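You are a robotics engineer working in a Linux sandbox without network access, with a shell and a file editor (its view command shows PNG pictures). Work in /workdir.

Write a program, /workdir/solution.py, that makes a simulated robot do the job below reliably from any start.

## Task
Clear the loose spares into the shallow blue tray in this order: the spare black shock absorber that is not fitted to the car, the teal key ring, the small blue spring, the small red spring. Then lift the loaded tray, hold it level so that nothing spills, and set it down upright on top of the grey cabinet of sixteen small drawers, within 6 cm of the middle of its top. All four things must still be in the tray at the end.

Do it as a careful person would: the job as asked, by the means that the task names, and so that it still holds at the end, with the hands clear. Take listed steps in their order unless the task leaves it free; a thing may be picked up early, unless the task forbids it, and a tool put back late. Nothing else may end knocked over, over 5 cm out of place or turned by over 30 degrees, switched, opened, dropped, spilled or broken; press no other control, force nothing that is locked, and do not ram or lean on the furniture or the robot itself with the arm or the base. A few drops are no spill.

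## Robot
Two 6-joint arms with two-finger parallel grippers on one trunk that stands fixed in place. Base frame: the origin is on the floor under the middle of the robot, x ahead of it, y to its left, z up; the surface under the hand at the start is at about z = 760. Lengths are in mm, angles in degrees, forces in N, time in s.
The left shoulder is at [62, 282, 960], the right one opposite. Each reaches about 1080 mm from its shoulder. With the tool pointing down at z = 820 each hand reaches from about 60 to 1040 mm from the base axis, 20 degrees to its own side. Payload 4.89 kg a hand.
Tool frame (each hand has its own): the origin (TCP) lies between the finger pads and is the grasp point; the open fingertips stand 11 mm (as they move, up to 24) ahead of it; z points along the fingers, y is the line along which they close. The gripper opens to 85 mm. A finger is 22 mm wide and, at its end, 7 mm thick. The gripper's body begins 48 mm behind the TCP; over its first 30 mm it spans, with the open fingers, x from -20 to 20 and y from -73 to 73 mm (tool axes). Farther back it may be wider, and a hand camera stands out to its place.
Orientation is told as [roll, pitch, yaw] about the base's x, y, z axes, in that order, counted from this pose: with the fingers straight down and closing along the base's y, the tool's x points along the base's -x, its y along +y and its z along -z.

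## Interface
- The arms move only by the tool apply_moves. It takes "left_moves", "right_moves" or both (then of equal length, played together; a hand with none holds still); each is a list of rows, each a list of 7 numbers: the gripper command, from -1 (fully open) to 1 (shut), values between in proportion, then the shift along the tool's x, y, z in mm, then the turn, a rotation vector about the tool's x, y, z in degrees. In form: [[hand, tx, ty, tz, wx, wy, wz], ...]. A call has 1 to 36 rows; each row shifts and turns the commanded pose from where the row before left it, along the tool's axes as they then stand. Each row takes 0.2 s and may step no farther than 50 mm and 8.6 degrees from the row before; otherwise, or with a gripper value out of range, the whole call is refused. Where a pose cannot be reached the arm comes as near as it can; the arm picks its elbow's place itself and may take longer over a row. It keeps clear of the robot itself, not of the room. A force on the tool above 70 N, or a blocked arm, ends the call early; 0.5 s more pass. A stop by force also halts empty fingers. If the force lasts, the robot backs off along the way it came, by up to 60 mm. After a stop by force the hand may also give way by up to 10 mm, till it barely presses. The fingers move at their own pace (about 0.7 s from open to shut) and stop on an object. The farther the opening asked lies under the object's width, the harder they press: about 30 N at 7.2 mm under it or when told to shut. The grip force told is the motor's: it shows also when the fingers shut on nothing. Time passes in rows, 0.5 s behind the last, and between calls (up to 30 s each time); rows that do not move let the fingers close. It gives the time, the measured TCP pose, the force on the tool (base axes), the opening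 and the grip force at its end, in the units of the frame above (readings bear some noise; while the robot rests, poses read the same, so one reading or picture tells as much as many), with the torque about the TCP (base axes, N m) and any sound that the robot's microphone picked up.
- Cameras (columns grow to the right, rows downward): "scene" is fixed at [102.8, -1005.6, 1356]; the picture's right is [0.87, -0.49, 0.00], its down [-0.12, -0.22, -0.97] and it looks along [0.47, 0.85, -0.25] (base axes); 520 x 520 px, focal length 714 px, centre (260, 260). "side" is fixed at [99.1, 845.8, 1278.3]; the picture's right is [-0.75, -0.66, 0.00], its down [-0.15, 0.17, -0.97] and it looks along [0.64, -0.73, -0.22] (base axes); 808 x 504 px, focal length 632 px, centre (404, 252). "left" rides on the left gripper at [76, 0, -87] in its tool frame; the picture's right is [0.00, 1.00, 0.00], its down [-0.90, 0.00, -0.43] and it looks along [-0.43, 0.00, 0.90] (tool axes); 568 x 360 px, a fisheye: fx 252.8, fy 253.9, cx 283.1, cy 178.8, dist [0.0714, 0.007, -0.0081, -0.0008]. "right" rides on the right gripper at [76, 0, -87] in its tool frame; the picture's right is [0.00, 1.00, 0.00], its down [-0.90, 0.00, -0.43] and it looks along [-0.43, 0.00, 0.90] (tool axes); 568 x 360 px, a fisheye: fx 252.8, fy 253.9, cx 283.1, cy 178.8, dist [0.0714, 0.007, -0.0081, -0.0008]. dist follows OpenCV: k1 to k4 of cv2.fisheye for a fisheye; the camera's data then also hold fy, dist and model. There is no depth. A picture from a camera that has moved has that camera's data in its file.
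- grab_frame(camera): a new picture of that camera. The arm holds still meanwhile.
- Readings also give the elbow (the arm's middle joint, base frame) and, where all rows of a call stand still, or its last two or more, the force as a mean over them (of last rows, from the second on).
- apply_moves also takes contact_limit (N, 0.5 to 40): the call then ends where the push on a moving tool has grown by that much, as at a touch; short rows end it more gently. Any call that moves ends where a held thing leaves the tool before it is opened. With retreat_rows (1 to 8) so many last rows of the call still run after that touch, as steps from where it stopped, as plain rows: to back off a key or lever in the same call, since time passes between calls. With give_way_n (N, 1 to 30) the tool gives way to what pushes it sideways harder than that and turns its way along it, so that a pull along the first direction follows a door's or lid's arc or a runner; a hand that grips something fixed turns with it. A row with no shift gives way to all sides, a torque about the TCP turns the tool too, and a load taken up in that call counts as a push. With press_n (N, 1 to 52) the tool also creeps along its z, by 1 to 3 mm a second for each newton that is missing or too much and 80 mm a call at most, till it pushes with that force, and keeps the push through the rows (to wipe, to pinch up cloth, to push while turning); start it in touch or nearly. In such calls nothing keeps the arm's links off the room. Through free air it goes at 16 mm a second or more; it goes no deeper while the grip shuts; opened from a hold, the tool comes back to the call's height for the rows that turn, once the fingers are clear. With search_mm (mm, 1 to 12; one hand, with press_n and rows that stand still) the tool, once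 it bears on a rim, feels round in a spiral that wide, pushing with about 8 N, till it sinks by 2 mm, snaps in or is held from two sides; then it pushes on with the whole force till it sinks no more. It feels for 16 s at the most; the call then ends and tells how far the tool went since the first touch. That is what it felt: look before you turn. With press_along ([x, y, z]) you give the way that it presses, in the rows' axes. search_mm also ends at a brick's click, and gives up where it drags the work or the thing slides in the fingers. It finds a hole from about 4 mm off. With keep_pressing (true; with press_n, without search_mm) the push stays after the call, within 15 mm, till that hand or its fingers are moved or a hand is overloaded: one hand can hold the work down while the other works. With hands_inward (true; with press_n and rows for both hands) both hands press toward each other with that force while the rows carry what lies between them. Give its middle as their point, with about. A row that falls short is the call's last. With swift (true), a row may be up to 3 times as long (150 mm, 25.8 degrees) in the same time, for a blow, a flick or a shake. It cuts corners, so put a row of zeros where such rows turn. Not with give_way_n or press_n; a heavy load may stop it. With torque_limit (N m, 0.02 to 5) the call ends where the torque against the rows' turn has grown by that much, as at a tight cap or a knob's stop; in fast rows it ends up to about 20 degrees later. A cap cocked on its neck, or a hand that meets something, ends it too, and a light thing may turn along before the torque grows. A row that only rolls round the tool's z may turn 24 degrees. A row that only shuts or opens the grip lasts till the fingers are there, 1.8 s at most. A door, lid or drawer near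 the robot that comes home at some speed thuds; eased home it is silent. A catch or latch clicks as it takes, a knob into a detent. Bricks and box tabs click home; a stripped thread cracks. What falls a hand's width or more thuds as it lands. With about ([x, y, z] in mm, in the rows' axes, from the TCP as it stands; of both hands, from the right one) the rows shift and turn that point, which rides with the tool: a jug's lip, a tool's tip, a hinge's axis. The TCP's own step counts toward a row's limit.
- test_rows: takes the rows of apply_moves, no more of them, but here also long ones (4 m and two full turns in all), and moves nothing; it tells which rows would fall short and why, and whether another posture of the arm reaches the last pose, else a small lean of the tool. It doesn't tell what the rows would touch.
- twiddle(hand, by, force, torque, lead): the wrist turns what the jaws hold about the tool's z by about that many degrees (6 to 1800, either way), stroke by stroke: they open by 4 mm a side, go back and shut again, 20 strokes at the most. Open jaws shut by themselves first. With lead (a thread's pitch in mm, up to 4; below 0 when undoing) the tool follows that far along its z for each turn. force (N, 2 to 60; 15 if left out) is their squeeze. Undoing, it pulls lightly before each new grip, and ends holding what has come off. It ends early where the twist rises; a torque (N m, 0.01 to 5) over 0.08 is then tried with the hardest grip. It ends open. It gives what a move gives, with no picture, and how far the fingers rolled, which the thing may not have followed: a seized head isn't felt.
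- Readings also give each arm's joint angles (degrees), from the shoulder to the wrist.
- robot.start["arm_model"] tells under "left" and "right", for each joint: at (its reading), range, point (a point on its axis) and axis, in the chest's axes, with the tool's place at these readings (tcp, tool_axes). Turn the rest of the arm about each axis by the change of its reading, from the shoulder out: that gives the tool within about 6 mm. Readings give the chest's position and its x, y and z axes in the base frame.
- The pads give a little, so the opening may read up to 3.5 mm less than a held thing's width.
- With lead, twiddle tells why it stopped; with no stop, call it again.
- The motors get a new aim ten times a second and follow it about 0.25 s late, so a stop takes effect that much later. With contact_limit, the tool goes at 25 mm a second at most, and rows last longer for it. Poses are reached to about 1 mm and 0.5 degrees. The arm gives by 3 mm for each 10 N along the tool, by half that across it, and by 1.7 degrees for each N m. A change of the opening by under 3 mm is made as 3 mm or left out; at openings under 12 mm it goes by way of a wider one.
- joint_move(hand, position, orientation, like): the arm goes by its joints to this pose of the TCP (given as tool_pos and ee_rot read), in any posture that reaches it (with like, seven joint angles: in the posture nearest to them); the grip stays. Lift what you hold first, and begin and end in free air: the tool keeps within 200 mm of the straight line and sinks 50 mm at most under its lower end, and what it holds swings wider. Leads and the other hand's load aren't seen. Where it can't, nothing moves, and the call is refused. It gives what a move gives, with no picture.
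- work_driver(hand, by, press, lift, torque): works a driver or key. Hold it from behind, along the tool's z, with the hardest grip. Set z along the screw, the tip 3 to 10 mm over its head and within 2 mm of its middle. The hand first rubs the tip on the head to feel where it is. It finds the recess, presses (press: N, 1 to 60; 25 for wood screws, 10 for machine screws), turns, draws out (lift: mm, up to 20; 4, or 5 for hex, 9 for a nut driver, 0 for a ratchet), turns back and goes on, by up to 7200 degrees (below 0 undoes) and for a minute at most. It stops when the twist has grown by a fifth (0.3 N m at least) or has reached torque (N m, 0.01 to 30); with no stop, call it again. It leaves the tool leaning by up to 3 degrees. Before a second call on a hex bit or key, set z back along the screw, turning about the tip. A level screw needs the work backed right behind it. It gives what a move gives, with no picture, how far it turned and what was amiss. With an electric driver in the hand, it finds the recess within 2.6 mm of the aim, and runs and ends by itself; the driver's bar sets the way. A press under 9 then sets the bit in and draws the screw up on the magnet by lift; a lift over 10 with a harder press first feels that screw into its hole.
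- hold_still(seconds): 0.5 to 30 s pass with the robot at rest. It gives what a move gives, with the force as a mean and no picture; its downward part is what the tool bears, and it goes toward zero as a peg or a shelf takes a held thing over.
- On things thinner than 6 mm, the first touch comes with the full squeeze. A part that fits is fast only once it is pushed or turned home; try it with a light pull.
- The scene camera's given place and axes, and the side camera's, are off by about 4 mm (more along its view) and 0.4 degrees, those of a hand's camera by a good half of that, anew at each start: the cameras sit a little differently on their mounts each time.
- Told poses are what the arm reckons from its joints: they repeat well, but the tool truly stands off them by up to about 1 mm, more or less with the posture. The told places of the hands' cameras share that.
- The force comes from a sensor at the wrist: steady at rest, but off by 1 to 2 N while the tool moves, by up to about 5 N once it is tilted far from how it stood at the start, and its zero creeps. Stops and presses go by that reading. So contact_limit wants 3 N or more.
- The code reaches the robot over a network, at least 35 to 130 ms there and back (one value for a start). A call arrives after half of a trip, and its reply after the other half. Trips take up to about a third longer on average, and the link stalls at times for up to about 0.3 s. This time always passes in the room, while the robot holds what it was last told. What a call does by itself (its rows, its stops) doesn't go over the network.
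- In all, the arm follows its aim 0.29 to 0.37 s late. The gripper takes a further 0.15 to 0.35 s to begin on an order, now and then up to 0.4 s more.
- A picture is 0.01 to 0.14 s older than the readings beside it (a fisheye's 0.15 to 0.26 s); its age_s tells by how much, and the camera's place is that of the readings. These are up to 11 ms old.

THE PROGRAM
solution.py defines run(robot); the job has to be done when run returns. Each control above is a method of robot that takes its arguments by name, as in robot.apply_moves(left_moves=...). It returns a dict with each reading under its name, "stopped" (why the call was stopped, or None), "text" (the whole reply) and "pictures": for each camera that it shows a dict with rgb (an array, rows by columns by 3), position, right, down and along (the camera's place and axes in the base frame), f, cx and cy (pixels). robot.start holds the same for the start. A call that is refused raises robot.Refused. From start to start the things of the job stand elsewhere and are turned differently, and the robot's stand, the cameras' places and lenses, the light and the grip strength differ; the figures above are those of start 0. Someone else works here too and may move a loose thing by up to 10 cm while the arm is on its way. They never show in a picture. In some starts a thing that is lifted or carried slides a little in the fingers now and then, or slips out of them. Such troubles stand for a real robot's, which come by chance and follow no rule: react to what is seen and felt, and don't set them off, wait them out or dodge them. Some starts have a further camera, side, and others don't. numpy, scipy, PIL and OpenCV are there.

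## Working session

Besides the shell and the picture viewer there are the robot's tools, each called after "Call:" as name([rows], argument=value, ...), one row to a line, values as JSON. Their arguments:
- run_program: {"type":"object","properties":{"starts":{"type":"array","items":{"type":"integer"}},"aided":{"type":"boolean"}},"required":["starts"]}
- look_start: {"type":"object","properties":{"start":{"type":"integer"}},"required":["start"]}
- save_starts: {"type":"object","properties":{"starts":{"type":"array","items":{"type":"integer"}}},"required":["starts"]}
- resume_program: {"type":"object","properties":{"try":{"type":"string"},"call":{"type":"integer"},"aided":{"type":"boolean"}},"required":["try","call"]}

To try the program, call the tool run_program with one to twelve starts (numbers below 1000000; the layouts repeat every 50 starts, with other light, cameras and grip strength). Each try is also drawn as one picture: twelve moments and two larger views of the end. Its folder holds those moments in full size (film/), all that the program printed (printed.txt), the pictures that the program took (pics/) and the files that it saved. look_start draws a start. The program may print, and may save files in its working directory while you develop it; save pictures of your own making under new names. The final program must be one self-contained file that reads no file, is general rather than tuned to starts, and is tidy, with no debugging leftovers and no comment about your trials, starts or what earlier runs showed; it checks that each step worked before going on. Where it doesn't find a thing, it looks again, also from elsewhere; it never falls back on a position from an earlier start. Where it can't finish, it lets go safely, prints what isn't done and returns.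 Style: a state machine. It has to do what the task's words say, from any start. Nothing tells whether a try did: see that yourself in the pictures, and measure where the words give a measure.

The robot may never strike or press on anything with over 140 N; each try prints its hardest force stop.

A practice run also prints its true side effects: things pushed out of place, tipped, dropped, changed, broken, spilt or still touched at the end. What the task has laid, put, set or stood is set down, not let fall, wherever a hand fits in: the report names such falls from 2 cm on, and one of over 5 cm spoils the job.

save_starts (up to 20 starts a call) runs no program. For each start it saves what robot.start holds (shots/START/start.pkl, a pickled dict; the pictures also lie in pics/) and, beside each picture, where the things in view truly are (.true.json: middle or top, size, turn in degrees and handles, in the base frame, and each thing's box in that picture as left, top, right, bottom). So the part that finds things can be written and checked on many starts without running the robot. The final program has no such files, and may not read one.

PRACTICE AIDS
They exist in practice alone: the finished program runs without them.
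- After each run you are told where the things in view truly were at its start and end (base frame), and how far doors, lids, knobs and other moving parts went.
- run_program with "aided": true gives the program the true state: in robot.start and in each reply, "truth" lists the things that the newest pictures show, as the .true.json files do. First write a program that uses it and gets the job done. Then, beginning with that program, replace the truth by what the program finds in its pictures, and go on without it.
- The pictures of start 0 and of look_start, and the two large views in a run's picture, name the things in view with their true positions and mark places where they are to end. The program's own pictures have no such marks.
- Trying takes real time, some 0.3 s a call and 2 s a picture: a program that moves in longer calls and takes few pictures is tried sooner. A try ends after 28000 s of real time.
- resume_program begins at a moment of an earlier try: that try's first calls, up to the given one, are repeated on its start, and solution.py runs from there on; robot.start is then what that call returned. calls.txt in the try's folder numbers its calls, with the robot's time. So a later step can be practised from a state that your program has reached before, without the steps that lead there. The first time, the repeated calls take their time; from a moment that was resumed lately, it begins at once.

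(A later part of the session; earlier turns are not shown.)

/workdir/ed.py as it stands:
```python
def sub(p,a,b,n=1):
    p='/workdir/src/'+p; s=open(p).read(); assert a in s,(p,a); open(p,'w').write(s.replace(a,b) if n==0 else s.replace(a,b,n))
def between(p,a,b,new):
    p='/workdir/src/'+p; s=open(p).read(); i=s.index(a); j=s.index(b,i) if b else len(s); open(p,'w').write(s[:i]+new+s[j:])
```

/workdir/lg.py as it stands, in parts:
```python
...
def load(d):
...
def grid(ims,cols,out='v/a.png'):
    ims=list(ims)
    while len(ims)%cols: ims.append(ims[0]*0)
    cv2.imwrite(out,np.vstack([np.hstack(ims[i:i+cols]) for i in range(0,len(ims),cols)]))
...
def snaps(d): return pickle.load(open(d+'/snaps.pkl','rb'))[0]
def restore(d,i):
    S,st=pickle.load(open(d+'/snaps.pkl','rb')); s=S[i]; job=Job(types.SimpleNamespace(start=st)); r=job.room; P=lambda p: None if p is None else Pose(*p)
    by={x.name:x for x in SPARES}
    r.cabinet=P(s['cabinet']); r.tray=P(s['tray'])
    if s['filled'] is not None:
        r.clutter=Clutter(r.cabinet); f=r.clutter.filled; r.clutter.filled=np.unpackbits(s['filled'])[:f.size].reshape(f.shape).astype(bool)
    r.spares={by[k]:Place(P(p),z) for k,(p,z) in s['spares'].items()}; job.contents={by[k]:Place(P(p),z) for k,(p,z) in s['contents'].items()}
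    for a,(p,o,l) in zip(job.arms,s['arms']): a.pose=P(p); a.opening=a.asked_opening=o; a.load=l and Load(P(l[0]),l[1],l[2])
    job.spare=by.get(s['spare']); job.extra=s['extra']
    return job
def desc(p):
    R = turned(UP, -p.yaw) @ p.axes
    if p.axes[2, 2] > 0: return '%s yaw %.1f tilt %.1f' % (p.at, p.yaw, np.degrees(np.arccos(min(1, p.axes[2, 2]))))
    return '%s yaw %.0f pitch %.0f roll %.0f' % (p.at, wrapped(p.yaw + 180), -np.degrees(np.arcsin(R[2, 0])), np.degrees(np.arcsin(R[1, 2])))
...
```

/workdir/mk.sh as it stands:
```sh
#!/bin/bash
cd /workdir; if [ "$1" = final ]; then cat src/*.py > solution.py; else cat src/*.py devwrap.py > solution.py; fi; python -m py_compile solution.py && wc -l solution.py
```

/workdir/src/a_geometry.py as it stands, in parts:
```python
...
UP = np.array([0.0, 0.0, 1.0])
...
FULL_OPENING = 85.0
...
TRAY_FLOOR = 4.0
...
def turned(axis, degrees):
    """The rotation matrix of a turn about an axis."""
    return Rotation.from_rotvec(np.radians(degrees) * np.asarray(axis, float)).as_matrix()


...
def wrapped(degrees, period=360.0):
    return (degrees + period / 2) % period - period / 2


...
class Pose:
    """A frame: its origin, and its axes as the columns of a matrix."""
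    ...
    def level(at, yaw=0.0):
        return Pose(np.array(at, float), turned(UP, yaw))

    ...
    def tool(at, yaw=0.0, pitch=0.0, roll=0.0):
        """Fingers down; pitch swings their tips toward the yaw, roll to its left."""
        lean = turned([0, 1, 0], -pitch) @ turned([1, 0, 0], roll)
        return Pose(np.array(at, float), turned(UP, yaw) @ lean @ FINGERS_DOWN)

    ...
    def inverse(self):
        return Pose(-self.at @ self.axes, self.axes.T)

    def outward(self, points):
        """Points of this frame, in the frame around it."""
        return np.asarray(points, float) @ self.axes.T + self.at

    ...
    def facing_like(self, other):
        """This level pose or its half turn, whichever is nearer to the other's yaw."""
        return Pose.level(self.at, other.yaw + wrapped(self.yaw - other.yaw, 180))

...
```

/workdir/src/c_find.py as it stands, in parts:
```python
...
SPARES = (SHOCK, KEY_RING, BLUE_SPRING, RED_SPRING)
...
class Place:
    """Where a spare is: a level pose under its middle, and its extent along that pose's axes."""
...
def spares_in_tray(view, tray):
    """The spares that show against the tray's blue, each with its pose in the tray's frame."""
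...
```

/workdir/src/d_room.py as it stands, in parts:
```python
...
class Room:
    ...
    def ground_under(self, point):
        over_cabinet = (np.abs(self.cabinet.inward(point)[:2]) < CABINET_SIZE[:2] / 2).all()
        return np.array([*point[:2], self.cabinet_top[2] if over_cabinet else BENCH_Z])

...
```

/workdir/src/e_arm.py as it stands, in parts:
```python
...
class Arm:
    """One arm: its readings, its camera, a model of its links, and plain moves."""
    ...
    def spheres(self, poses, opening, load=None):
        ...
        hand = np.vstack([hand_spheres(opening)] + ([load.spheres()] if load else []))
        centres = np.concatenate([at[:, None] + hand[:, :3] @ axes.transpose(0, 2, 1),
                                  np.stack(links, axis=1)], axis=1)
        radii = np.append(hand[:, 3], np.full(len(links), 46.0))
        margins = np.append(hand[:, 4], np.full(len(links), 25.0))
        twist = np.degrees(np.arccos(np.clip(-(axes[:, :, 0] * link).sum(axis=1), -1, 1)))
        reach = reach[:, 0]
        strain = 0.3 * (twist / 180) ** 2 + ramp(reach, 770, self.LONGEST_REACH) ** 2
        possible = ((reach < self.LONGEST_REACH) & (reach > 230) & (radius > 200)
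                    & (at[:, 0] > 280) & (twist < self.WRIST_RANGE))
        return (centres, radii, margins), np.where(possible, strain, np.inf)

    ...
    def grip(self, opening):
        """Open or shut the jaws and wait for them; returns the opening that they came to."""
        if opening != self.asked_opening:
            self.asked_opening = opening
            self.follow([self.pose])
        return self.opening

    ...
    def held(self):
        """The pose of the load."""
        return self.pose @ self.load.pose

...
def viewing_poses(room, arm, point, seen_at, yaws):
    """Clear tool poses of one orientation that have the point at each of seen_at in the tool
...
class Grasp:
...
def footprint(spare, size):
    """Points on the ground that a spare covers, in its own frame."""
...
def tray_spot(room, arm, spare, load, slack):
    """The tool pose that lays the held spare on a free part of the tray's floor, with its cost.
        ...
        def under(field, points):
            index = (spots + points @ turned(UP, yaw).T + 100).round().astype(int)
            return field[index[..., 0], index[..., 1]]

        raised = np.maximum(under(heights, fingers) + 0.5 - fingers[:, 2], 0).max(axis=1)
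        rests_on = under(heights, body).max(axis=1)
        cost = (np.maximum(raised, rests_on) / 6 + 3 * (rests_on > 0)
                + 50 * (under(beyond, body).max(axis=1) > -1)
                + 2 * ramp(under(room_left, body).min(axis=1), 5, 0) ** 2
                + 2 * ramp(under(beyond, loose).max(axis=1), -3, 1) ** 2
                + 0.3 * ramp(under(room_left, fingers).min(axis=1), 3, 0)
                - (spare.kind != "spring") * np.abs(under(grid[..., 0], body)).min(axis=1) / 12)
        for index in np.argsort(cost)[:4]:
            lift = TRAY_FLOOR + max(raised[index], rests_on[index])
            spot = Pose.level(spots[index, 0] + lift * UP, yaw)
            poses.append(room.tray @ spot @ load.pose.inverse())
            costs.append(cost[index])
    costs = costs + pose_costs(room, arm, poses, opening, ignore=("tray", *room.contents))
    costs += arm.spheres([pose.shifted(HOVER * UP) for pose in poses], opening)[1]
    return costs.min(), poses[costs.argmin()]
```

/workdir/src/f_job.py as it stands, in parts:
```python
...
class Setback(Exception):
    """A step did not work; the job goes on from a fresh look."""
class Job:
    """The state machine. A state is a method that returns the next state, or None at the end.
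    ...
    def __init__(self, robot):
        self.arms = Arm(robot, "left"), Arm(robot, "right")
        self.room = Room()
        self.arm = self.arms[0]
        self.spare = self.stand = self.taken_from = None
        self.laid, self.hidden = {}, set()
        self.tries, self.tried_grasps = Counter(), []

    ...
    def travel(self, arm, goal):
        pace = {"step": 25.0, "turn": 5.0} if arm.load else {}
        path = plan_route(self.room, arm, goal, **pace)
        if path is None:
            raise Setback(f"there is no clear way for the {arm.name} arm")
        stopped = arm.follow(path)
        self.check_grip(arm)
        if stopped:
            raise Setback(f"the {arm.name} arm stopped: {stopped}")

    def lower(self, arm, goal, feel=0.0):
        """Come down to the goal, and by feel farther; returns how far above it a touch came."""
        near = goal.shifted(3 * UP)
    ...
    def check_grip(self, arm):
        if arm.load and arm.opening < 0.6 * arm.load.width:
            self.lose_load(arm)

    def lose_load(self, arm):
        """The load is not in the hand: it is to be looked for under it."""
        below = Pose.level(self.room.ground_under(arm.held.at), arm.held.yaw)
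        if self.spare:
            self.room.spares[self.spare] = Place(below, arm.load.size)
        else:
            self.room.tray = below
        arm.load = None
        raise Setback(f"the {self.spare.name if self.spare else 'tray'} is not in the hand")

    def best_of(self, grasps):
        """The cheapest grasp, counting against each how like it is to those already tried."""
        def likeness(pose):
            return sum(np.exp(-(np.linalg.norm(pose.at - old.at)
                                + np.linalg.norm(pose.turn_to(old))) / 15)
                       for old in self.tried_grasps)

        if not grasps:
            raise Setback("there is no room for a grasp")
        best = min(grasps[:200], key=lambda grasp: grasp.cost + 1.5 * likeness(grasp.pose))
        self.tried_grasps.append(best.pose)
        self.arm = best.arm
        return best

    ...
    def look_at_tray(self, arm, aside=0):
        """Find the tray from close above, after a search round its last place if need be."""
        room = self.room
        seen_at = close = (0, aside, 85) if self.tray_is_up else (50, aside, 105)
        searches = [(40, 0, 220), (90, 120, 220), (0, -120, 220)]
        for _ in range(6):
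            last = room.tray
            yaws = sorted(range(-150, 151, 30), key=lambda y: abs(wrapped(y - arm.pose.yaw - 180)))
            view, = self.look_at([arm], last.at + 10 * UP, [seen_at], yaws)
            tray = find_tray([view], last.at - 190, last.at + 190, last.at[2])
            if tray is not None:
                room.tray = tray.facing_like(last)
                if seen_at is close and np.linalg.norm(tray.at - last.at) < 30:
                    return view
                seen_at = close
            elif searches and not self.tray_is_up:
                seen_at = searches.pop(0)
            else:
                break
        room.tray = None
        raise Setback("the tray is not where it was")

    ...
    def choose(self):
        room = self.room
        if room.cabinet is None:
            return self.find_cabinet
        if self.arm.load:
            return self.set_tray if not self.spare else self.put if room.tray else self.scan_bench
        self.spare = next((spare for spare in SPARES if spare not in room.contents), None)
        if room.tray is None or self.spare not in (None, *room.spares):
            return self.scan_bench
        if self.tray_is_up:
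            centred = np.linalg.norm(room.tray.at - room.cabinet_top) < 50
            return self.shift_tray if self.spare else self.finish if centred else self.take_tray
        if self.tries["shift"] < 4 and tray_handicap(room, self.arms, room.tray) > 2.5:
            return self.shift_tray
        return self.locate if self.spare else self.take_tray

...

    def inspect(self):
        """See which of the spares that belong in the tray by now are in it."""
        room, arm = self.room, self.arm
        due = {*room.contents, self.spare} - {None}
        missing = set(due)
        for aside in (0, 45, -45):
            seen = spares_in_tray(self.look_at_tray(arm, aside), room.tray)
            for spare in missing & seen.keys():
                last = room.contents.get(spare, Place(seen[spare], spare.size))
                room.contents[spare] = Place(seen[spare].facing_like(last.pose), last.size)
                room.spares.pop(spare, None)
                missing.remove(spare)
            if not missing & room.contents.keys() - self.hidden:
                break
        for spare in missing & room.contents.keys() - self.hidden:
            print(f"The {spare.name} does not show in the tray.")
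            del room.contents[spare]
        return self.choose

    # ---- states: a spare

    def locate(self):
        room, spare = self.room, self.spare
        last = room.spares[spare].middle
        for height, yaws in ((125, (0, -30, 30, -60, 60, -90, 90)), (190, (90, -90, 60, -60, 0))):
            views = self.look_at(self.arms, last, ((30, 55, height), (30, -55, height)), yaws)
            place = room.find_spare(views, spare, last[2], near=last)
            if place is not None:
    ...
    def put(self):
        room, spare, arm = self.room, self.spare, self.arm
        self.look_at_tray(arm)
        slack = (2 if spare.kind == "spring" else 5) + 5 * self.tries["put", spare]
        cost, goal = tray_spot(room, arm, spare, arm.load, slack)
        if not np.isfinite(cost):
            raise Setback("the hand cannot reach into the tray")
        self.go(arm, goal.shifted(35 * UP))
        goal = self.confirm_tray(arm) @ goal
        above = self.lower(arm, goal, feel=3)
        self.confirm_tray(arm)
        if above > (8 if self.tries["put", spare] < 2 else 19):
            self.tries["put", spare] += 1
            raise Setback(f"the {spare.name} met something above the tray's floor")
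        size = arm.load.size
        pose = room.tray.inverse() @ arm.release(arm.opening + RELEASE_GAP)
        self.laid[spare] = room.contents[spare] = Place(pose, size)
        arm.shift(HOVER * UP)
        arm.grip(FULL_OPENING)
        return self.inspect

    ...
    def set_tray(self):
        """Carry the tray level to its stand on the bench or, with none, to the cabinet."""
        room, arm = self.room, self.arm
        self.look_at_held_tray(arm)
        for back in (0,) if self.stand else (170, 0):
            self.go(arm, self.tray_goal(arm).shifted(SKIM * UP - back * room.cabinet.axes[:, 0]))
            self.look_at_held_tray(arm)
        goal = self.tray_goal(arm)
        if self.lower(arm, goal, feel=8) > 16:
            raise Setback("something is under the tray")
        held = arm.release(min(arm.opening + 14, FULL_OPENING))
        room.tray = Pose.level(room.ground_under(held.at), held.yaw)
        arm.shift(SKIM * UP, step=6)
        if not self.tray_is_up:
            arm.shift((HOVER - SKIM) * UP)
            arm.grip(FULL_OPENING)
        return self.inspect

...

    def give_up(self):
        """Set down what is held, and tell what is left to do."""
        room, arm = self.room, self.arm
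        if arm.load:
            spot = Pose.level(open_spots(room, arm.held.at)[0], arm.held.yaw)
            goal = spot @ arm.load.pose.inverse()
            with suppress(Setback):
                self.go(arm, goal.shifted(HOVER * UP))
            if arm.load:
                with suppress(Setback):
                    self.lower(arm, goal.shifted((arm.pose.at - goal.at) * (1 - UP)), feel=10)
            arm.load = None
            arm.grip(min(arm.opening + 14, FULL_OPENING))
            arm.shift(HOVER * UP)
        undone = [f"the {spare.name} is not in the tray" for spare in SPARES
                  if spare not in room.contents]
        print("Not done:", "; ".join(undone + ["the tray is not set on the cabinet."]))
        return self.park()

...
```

```bash
cd /workdir && python - <<'E'
from ed import *
sub('e_arm.py','''        possible = ((reach < self.LONGEST_REACH) & (reach > 230) & (radius > 200)
                    & (at[:, 0] > 280) & (twist < self.WRIST_RANGE))
''','''        possible = ((reach < self.LONGEST_REACH) & (reach > 230) & (radius > 200)
                    & (twist < self.WRIST_RANGE))
''')
sub('f_job.py','''        self.laid, self.hidden = {}, set()
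''','''        self.laid, self.hidden, self.inspected = {}, set(), True
''')
between('f_job.py','    def lose_load(','    def best_of','''    def lose_load(self, arm):
        """The load is not in the hand: it is to be looked for under it, and in the tray if near."""
        room, spare = self.room, self.spare
        below = Pose.level(room.ground_under(arm.held.at), arm.held.yaw)
        if spare is None:
            room.tray, self.inspected = below, False
        else:
            room.spares[spare] = Place(below, arm.load.size)
            if room.tray and np.linalg.norm(below.at - room.tray.at) < 150:
                room.contents[spare] = Place(Pose.level(TRAY_FLOOR * UP), spare.size)
                self.inspected = False
        arm.load = None
        raise Setback(f"the {spare.name if spare else 'tray'} is not in the hand")

''')
sub('f_job.py','''        seen_at = close = (0, aside, 85) if self.tray_is_up else (50, aside, 105)
        searches = [(40, 0, 220), (90, 120, 220), (0, -120, 220)]
''','''        if self.tray_is_up:
            close, searches = (0, aside, 85), [(0, 70, 100), (0, -70, 100)]
        else:
            close, searches = (50, aside, 105), [(40, 0, 220), (90, 120, 220), (0, -120, 220)]
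        seen_at = close
''')
sub('f_job.py','elif searches and not self.tray_is_up:','elif searches:')
sub('f_job.py','''        room.tray = None
        raise Setback("the tray is not where it was")''','''        room.tray, self.inspected = None, False
        raise Setback("the tray is not where it was")''')
sub('f_job.py','''        self.spare = next((spare for spare in SPARES if''','''        if room.tray and not self.inspected:
            return self.inspect
        self.spare = next((spare for spare in SPARES if''')
between('f_job.py','    def inspect(','    # ---- states: a spare','''    def inspect(self):
        """See that the spares which are taken to be in the tray are there, and where."""
        room = self.room
        unseen = set(room.contents)
        for aside in (0, 45, -45):
            seen = spares_in_tray(self.look_at_tray(self.arm, aside), room.tray)
            for spare in unseen & seen.keys():
                place = room.contents[spare]
                place.pose = seen[spare].facing_like(place.pose)
                room.spares.pop(spare, None)
            unseen -= seen.keys()
            self.hidden -= seen.keys()
            if unseen <= self.hidden:
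                break
        for spare in unseen - self.hidden:
            print(f"The {spare.name} does not show in the tray.")
            del room.contents[spare]
        self.inspected = True
        return self.choose

''')
sub('f_job.py','''        self.laid[spare] = room.contents[spare] = Place(pose, size)
''','''        self.laid[spare] = room.contents[spare] = Place(pose, size)
        self.inspected = False
''')
sub('f_job.py','''        room.tray = Pose.level(room.ground_under(held.at), held.yaw)
''','''        room.tray, self.inspected = Pose.level(room.ground_under(held.at), held.yaw), False
''')
between('f_job.py','''        self.check_grip(arm)
        if arm.load:
            return self.choose''','    def give_up','''        self.check_grip(arm)
        if not arm.load:
            arm.grip(FULL_OPENING)
        return self.choose

''')
E
cat > devwrap.py <<'E'


# ======== development logging
import pickle as _pickle, time as _time, traceback as _tb
_LOG = []; _TXT = open('log.txt', 'w'); _TRUTH = {}; _JOB = []; _STATE = ['']; _SNAPS = []; _NOTED = {}
def _say(*a):
    print(*a, file=_TXT, flush=True)
def _f(v): return '[' + ' '.join('%.1f' % x for x in np.ravel(v)) + ']'
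def _desc(p):
    R = turned(UP, -p.yaw) @ p.axes
    if p.axes[2, 2] > 0: return '%s yaw %.1f tilt %.1f' % (_f(p.at), p.yaw, p.tilt)
    return '%s yaw %.0f pitch %.0f roll %.0f' % (_f(p.at), wrapped(p.yaw + 180), -np.degrees(np.arcsin(R[2, 0])), np.degrees(np.arcsin(R[1, 2])))
_TN = {'shock': 'shock absorber', 'fob': 'key ring', 'spring': 'shock spring'}
def _err(truth, name, mid):
    c = [x for x in truth or [] if x['name'] == name and 'centre' in x]
    if not c: return 'no truth'
    x = min(c, key=lambda x: np.linalg.norm(np.array(x['centre']) - mid))
    return 'true-est %s yaw %.0f tilt %s' % (_f(np.array(x['centre']) - mid), x.get('yaw', 0), x.get('tilt'))
class _Spy:
    def __init__(s, robot): s.r = robot; s.start = robot.start; s.Refused = robot.Refused; s.n = 0; s.truth = None
    def __getattr__(s, name):
        def call(**kw):
            try: r = getattr(s.r, name)(**kw)
            except s.Refused as e: _say('  !! refused', e); raise
            s.n += 1
            if name == 'grab_frame': s.truth = r.get('truth')
            else:
                h = 'left' if 'left_moves' in kw else 'right'
                rows = kw.get(h + '_moves', [])
                snd = [l for l in r['text'].splitlines() if 'sound' in l.lower() or 'heard' in l.lower() or 'thud' in l]
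                _say('   #%d %s %s n%d t%.0f' % (s.n, name[:5], h[0], len(rows), r['clock']), _f(r[h + '_tool_pos']), _f(r[h + '_ee_rot']), 'w', r[h + '_gripper_width'], r[h + '_finger_force'], 'F', _f(r[h + '_wrist_force']), (r['stopped'] or '')[:110], *['SOUND ' + x[:80] for x in snd])
            return r
        return call
def _new(x):
    k = (x['name'], tuple(x['centre']), x.get('yaw')); n = k not in _TRUTH; _TRUTH[k] = 1
    return n
_look = Arm.look
def _look2(arm):
    v = _look(arm); t = arm.robot.truth; job = _JOB[0]
    _LOG.append(dict(n=arm.robot.n, hand=arm.name, picture=v.picture, tool=(v.tool.at, v.tool.axes), opening=v.opening, mount=arm.mount_error.copy(), white=arm.white, truth=t, state=_STATE[0], spare=job.spare and job.spare.name))
    new = [x for x in (t or []) if 'centre' in x and x['name'] in ('shock absorber','parts tray','key ring','shock spring') and _new(x)]
    _say('   #%d look %d %s' % (arm.robot.n, len(_LOG) - 1, arm.name[0]), ' | '.join('%s %s %.0f' % (x['name'][:9], _f(x['centre']), x.get('yaw',0)) + (' tilt %.0f' % x['tilt'] if x.get('tilt') else '') for x in new) if _STATE[0] not in ('scan_bench', 'find_cabinet') else '')
    if arm.load and t: _say('  held', job.spare.name if job.spare else 'tray', 'yaw %.0f' % arm.held.yaw, _err(t, _TN[job.spare.kind] if job.spare else 'parts tray', arm.held.outward(arm.load.size * UP / 2)))
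    return v
Arm.look = _look2
def _snap(job, tag, extra=None):
    r = job.room; P = lambda p: None if p is None else (p.at.copy(), p.axes.copy())
    _SNAPS.append(dict(tag=tag, n=len(_LOG), extra=extra, cabinet=P(r.cabinet), tray=P(r.tray), filled=None if r.clutter is None else np.packbits(r.clutter.filled),
        spares={s.name: (P(p.pose), p.size) for s, p in r.spares.items()}, contents={s.name: (P(p.pose), p.size) for s, p in r.contents.items()},
        arms=[(P(a.pose), a.opening, a.load and (P(a.load.pose), a.load.size, a.load.width)) for a in job.arms], spare=job.spare and job.spare.name))
def _notes(job):
    r = job.room; t = job.arms[0].robot.truth
    now = {s.name: _desc(p.pose) + ' ' + _f(p.size) + ' ' + '|' + _err(t, _TN[s.kind], p.middle) for s, p in r.spares.items()}
    now.update({'in tray ' + s.name: _desc(p.pose) + ' |' for s, p in r.contents.items()})
    if r.tray: now['tray'] = _desc(r.tray) + ' |' + _err(t, 'parts tray', r.tray.at + 10 * UP)
    if r.cabinet: now['cabinet'] = _desc(r.cabinet) + ' |'
    for k, v in now.items():
        if _NOTED.get(k) != v.split('|')[0]: _NOTED[k] = v.split('|')[0]; _say('  noted', k, v)
def _wrap(name):
    f = getattr(Job, name)
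    def g(self, *a, **k):
        if not a and not k:
            _notes(self); _STATE[0] = name; _say('==', name, self.spare.name if self.spare else '', 'cpu %.0f' % _time.process_time())
            if name != 'choose' or len(_SNAPS) < 3: _snap(self, name)
        try: r = f(self, *a, **k)
        except Setback as e:
            if not hasattr(e, 'said'): _say('  !!', name, e); e.said = 1
            if name == 'travel': _snap(self, 'fail', (a[0].name, a[1].at, a[1].axes))
            raise
        if name == 'lower': _say('  lower goal', _desc(a[1]), 'above %.1f' % r)
        if name == 'best_of': _say('  grasp cost %.1f skew %.0f' % (r.cost, r.skew))
        if name in ('confirm_tray', 'look_at_tray'): _notes(self)
        if name == 'look_at_held_tray' and a[0].load: _say('  in hand', _desc(a[0].held), _err(a[0].robot.truth, 'parts tray', a[0].held.outward(10 * UP)))
        return r
    setattr(Job, name, g)
for _n, _v in list(vars(Job).items()):
    if callable(_v) and not _n.startswith('_') and _n != 'run' and not isinstance(_v, staticmethod): _wrap(_n)
def run(robot):
    try: _JOB.append(Job(_Spy(robot))); _JOB[0].run()
    except Exception:
        _say(_tb.format_exc()); print(_tb.format_exc()[-600:])
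    _pickle.dump(_LOG, open('log.pkl', 'wb')); _pickle.dump((_SNAPS, {k: v for k, v in robot.start.items() if k != 'pictures'}), open('snaps.pkl', 'wb'))
E
sed -i 's/; job.contents=/; r.contents=/' lg.py
cat > su.py <<'E'
import sys,glob,re
def summary(d):
    L=open(d+'/log.txt').read().splitlines(); out=[]
    for i,l in enumerate(L):
        if l.startswith('=='):
            n=l.split(' cpu')[0][3:].strip()
            if n.startswith(('choose','locate','recover','inspect','park','find_cab')): continue
            n=n.replace('shock absorber','shock').replace(' spring','').replace(' ring','')
            out.append(' >' if n.startswith(('put','set_tray')) else ' | '+(n[5:] if n.startswith('pick') else n.split()[0].split('_')[0].upper()))
        elif 'grasp cost' in l:
            c,s=re.search(r'cost (\S+) skew (\S+)',l).groups()
            if float(c)>1.5: out.append(' c'+c)
            if s!='0' and 'key' in ''.join(out).split('|')[-1]: out.append(' s'+s)
        elif 'lower goal' in l:
            m=re.search(r'pitch (\S+) roll (\S+) above (\S+)',l); p,r,a=[float(x) for x in m.groups()]
            out.append((' p%.0f'%p if p else '')+(' r%.0f'%r if r else '')+' a%.0f'%a)
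        elif 'held' in l[:8] and 'true-est' in l:
            e=[float(x) for x in re.search(r'\[(.*)\]',l).group(1).split()]; t=re.search(r'tilt (\S+)',l).group(1)
            if max(map(abs,e))>4.5 and 'key' not in l or max(map(abs,e))>9 or (t not in('None',) and 7<float(t)<80): out.append(' HELD%s t%s'%([round(x) for x in e],t))
        elif '!!' in l: out.append(' !!'+l.split('!!')[1][:100])
        elif 'Error' in l: out.append('\n  '+l[:200])
        elif 'stopped' in l and 'changed by as much' not in l: out.append(' STOP('+l.split('hand): ')[-1][:40]+')')
        if 'SOUND' in l: out.append(' '+l[l.index('SOUND'):][:50])
    print(d[5:],''.join(out))
for d in sorted(glob.glob('runs/%03d_start%s'%(int(sys.argv[1]),sys.argv[2] if len(sys.argv)>2 else '*'))): summary(d)
E
./mk.sh; cat > t11.py <<'E'
from lg import *
import matplotlib
E
cat > t11.py <<'E'
from lg import *
for s in range(30):
    st=pickle.load(open('shots/%d/start.pkl'%s,'rb'))
    if s<30: print(s,np.round(st['left_tool_pos']),np.round(st['right_tool_pos']),end=' ;' if s%3<2 else '\n')
ims=[]
for d in ['runs/010_start11','runs/011_start3','runs/011_start10','runs/011_start19']:
    S=snaps(d); puts=[i for i,s in enumerate(S) if s['tag']=='put']; contents={}
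    im=np.zeros((340,440,3),np.uint8); P=lambda p:tuple((p[:2]*[4,-4]+[220,170]).astype(int).tolist())
    cv2.rectangle(im,P(np.array([-47,-34.5])),P(np.array([47,34.5])),(255,120,0),1)
    for i,col in zip(puts,[(200,200,200),(150,255,0),(255,80,80),(0,0,255)]):
        job=restore(d,i); r=job.room; r.contents=contents; arm=[a for a in job.arms if a.load][0]
        t=time.time(); c,g=tray_spot(r,arm,job.spare,arm.load,2 if job.spare.kind=='spring' else 5)
        p=r.tray.inverse()@g@arm.load.pose; contents[job.spare]=Place(p,arm.load.size); print(d[-7:],job.spare.name[:5],'%.2f'%c,p.at,round(p.yaw),'%.1fs'%(time.time()-t))
        for q in p.outward(footprint(job.spare,arm.load.size)): cv2.circle(im,P(q),3,col,-1)
    ims.append(im)
grid(ims,2)
job=restore('runs/011_start3',len(snaps('runs/011_start3'))-1); r=job.room; arm=job.arms[0]; arm.load=None; arm.opening=85
for x,y in product((935,985),(215,315)):
    r.cabinet=Pose.level([x,y,760]); r.tray=Pose.level([x,y,1060])
    for sa in ((0,0,85),(0,45,85),(0,70,100)):
        c,p=viewing_poses(r,arm,r.tray.at+10*UP,[sa],[0,30,-30,60,-60]); print(x,y,sa,round(c,2),desc(p[0]))
E
python t11.py
```

```text
1750 solution.py
0 [ 479.  292. 1252.] [ 377.  -91. 1286.] ;1 [ 438.  182. 1262.] [ 338. -190. 1334.] ;2 [ 356.  152. 1309.] [ 377.  -94. 1263.]
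3 [ 378.   86. 1311.] [ 326. -211. 1320.] ;4 [ 365.  132. 1317.] [ 441. -175. 1220.] ;5 [ 356.  154. 1278.] [ 366. -130. 1269.]
6 [ 350.  165. 1294.] [ 342. -184. 1322.] ;7 [ 454.  138. 1220.] [ 410. -238. 1271.] ;8 [ 366.  130. 1286.] [ 427. -205. 1271.]
9 [ 444.  165. 1254.] [ 424. -210. 1274.] ;10 [ 353.  161. 1292.] [ 358. -148. 1299.] ;11 [ 446.  158. 1241.] [ 411. -236. 1280.]
12 [ 376.   95. 1255.] [ 348. -173. 1316.] ;13 [ 360.  145. 1274.] [ 442. -174. 1242.] ;14 [ 360.  145. 1306.] [ 366. -129. 1275.]
15 [ 378.   89. 1314.] [ 459. -322. 1273.] ;16 [ 375.  101. 1311.] [ 386. -275. 1317.] ;17 [ 355.  157. 1296.] [ 374. -103. 1305.]
18 [ 510.  231. 1220.] [ 340. -185. 1341.] ;19 [ 412.  236. 1288.] [ 371. -114. 1263.] ;20 [ 361.  143. 1279.] [ 483. -284. 1247.]
21 [ 369.  120. 1247.] [ 423. -213. 1258.] ;22 [ 364.  133. 1270.] [ 342. -183. 1294.] ;23 [ 378.   90. 1294.] [ 487. -276. 1256.]
24 [ 452.  143. 1220.] [ 352. -163. 1286.] ;25 [ 415.  230. 1267.] [ 371. -114. 1252.] ;26 [ 370.  117. 1266.] [ 422. -218. 1269.]
27 [ 381.   70. 1220.] [ 487. -277. 1242.] ;28 [ 448.  156. 1220.] [ 339. -189. 1305.] ;29 [ 446.  160. 1220.] [ 347. -174. 1329.]
start11 shock -0.05 [6. 6. 4.] 180 1.2s
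start11 key r 3.60 [-36.     2.    19.01] -90 1.4s
start11 blue  0.00 [ 10. -18.   4.] -60 0.4s
start11 red s 1.76 [ 34.   -18.    12.74] -50 0.4s
_start3 shock -0.04 [8. 2. 4.] 0 1.2s
_start3 key r 1.95 [-36.     4.    16.89] -90 1.4s
_start3 blue  1.12 [ 24.   -20.     6.53] 80 0.4s
_start3 red s 1.44 [ -4.   -20.    10.77] -130 0.4s
start10 shock -0.02 [6. 6. 4.] 0 1.2s
start10 key r 3.39 [ -6.   -14.    13.72] 180 1.4s
start10 blue  1.12 [ 28.   -20.     5.59] 120 0.4s
start10 red s 1.41 [-34.    20.    10.68] -80 0.4s
start19 shock -0.06 [2. 6. 4.] 180 1.1s
start19 key r 3.79 [-14.   -24.    17.04] 0 1.4s
start19 blue  1.61 [ 34.   -20.    11.88] -170 0.4s
start19 red s 1.56 [-34.    20.    11.08] -160 0.4s
935 215 (0, 0, 85) 0.92 [ 900.43  215.   1147.65] yaw 0 pitch 24 roll -0
935 215 (0, 45, 85) 0.93 [ 900.43  170.   1147.65] yaw 0 pitch 24 roll -0
935 215 (0, 70, 100) 1.04 [ 894.33  145.   1161.35] yaw 0 pitch 24 roll -0
935 315 (0, 0, 85) 0.75 [ 911.57  315.   1151.71] yaw 0 pitch 16 roll -0
935 315 (0, 45, 85) 0.84 [ 892.21  287.74 1151.71] yaw -30 pitch 16 roll -0
935 315 (0, 70, 100) 0.77 [ 876.13  268.16 1166.13] yaw -30 pitch 16 roll -0
985 215 (0, 0, 85) 1.64 [ 939.96  215.   1142.08] yaw 0 pitch 32 roll -0
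985 215 (0, 45, 85) 1.64 [ 939.96  170.   1142.08] yaw 0 pitch 32 roll -0
985 215 (0, 70, 100) 1.54 [ 914.78  174.72 1161.35] yaw -30 pitch 24 roll -0
985 315 (0, 0, 85) 1.16 [ 950.43  315.   1147.65] yaw 0 pitch 24 roll -0
985 315 (0, 45, 85) 1.33 [ 932.56  293.32 1147.65] yaw -30 pitch 24 roll -0
985 315 (0, 70, 100) 1.24 [ 914.78  274.72 1161.35] yaw -30 pitch 24 roll -0
```

View /workdir/v/a.png

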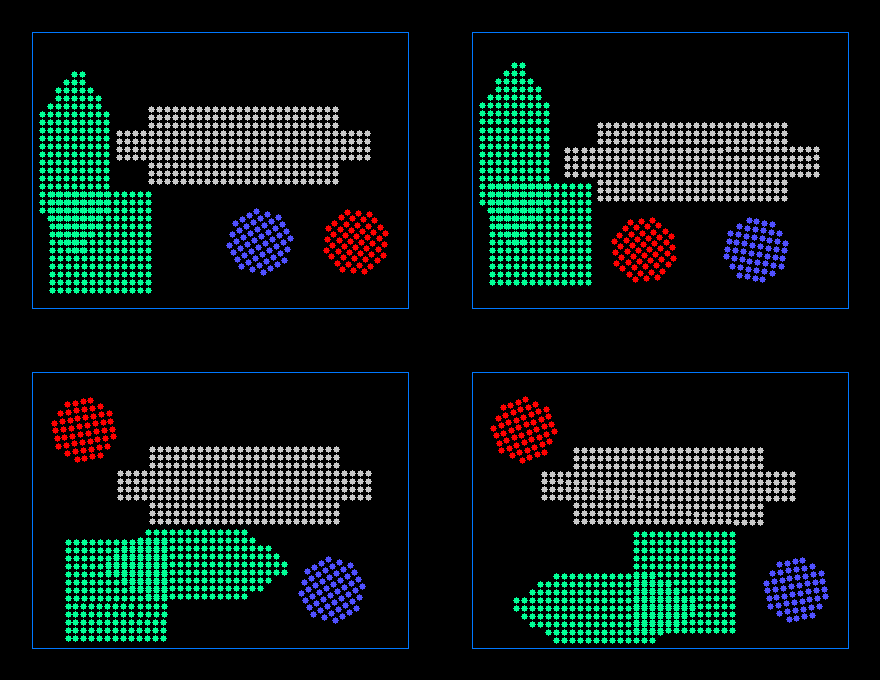

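```bash
cd /workdir && python - <<'E'
from ed import *
sub('e_arm.py','''- (spare.kind != "spring") * np.abs(under(grid[..., 0], body)).min(axis=1) / 12)''','''- (spare.kind != "spring") * np.minimum(np.abs(spots[:, 0, 0]), 22) / 7)''')
E
sed -i '/^for s in range(30)/,/^    if s<30/d; /^job=restore/,$d' t11.py; python t11.py
```

```text
start11 shock -2.65 [-20.   0.   4.] 130 1.2s
start11 key r -1.44 [18.  6.  4.] -100 1.3s
start11 blue  1.36 [ 2.   22.    6.04] -60 0.4s
start11 red s 1.76 [-34.   -20.    12.74] -50 0.4s
_start3 shock -2.59 [22.  0.  4.] 120 1.1s
_start3 key r -2.56 [-22.   4.   4.] -90 1.3s
_start3 blue  1.05 [-4.  6.  4.] 180 0.4s
_start3 red s 1.51 [34.   22.   10.75] -100 0.4s
start10 shock -2.65 [20.  2.  4.] -50 1.1s
start10 key r -2.59 [-24.  -0.   4.] -50 1.3s
start10 blue  1.35 [-12.    14.     5.59] -140 0.4s
start10 red s 1.46 [34.   20.   10.78] -90 0.4s
start19 shock -2.65 [20. -2.  4.] -130 1.1s
start19 key r -2.10 [-20.   8.   4.] -120 1.2s
start19 blue  1.59 [ 2.   12.    6.78] 110 0.4s
start19 red s 1.50 [ 34.   -20.    11.08] -140 0.4s
```

View /workdir/v/a.png

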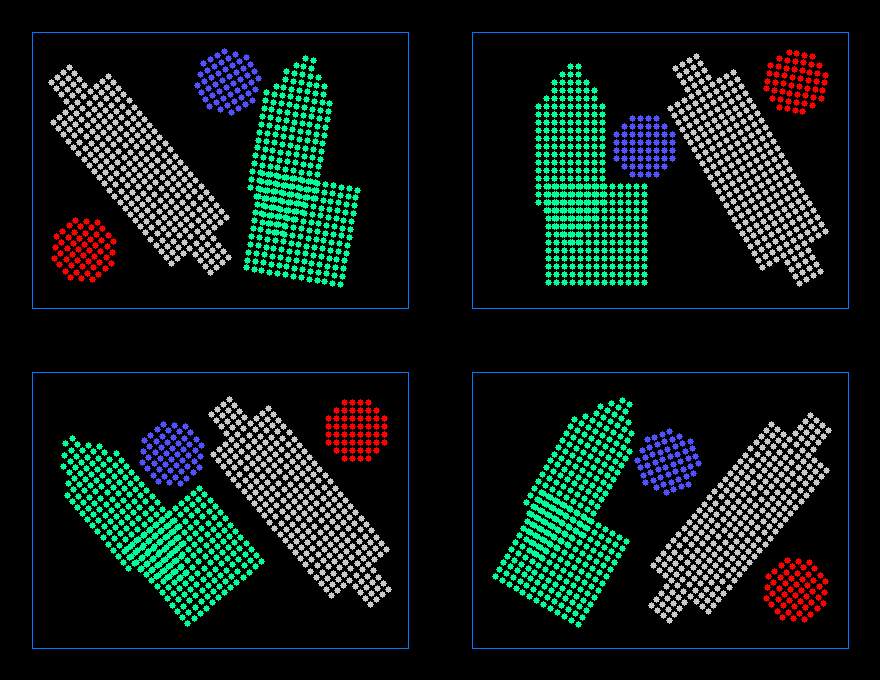

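```bash
cd /workdir && ./mk.sh
```

```text
1750 solution.py
```

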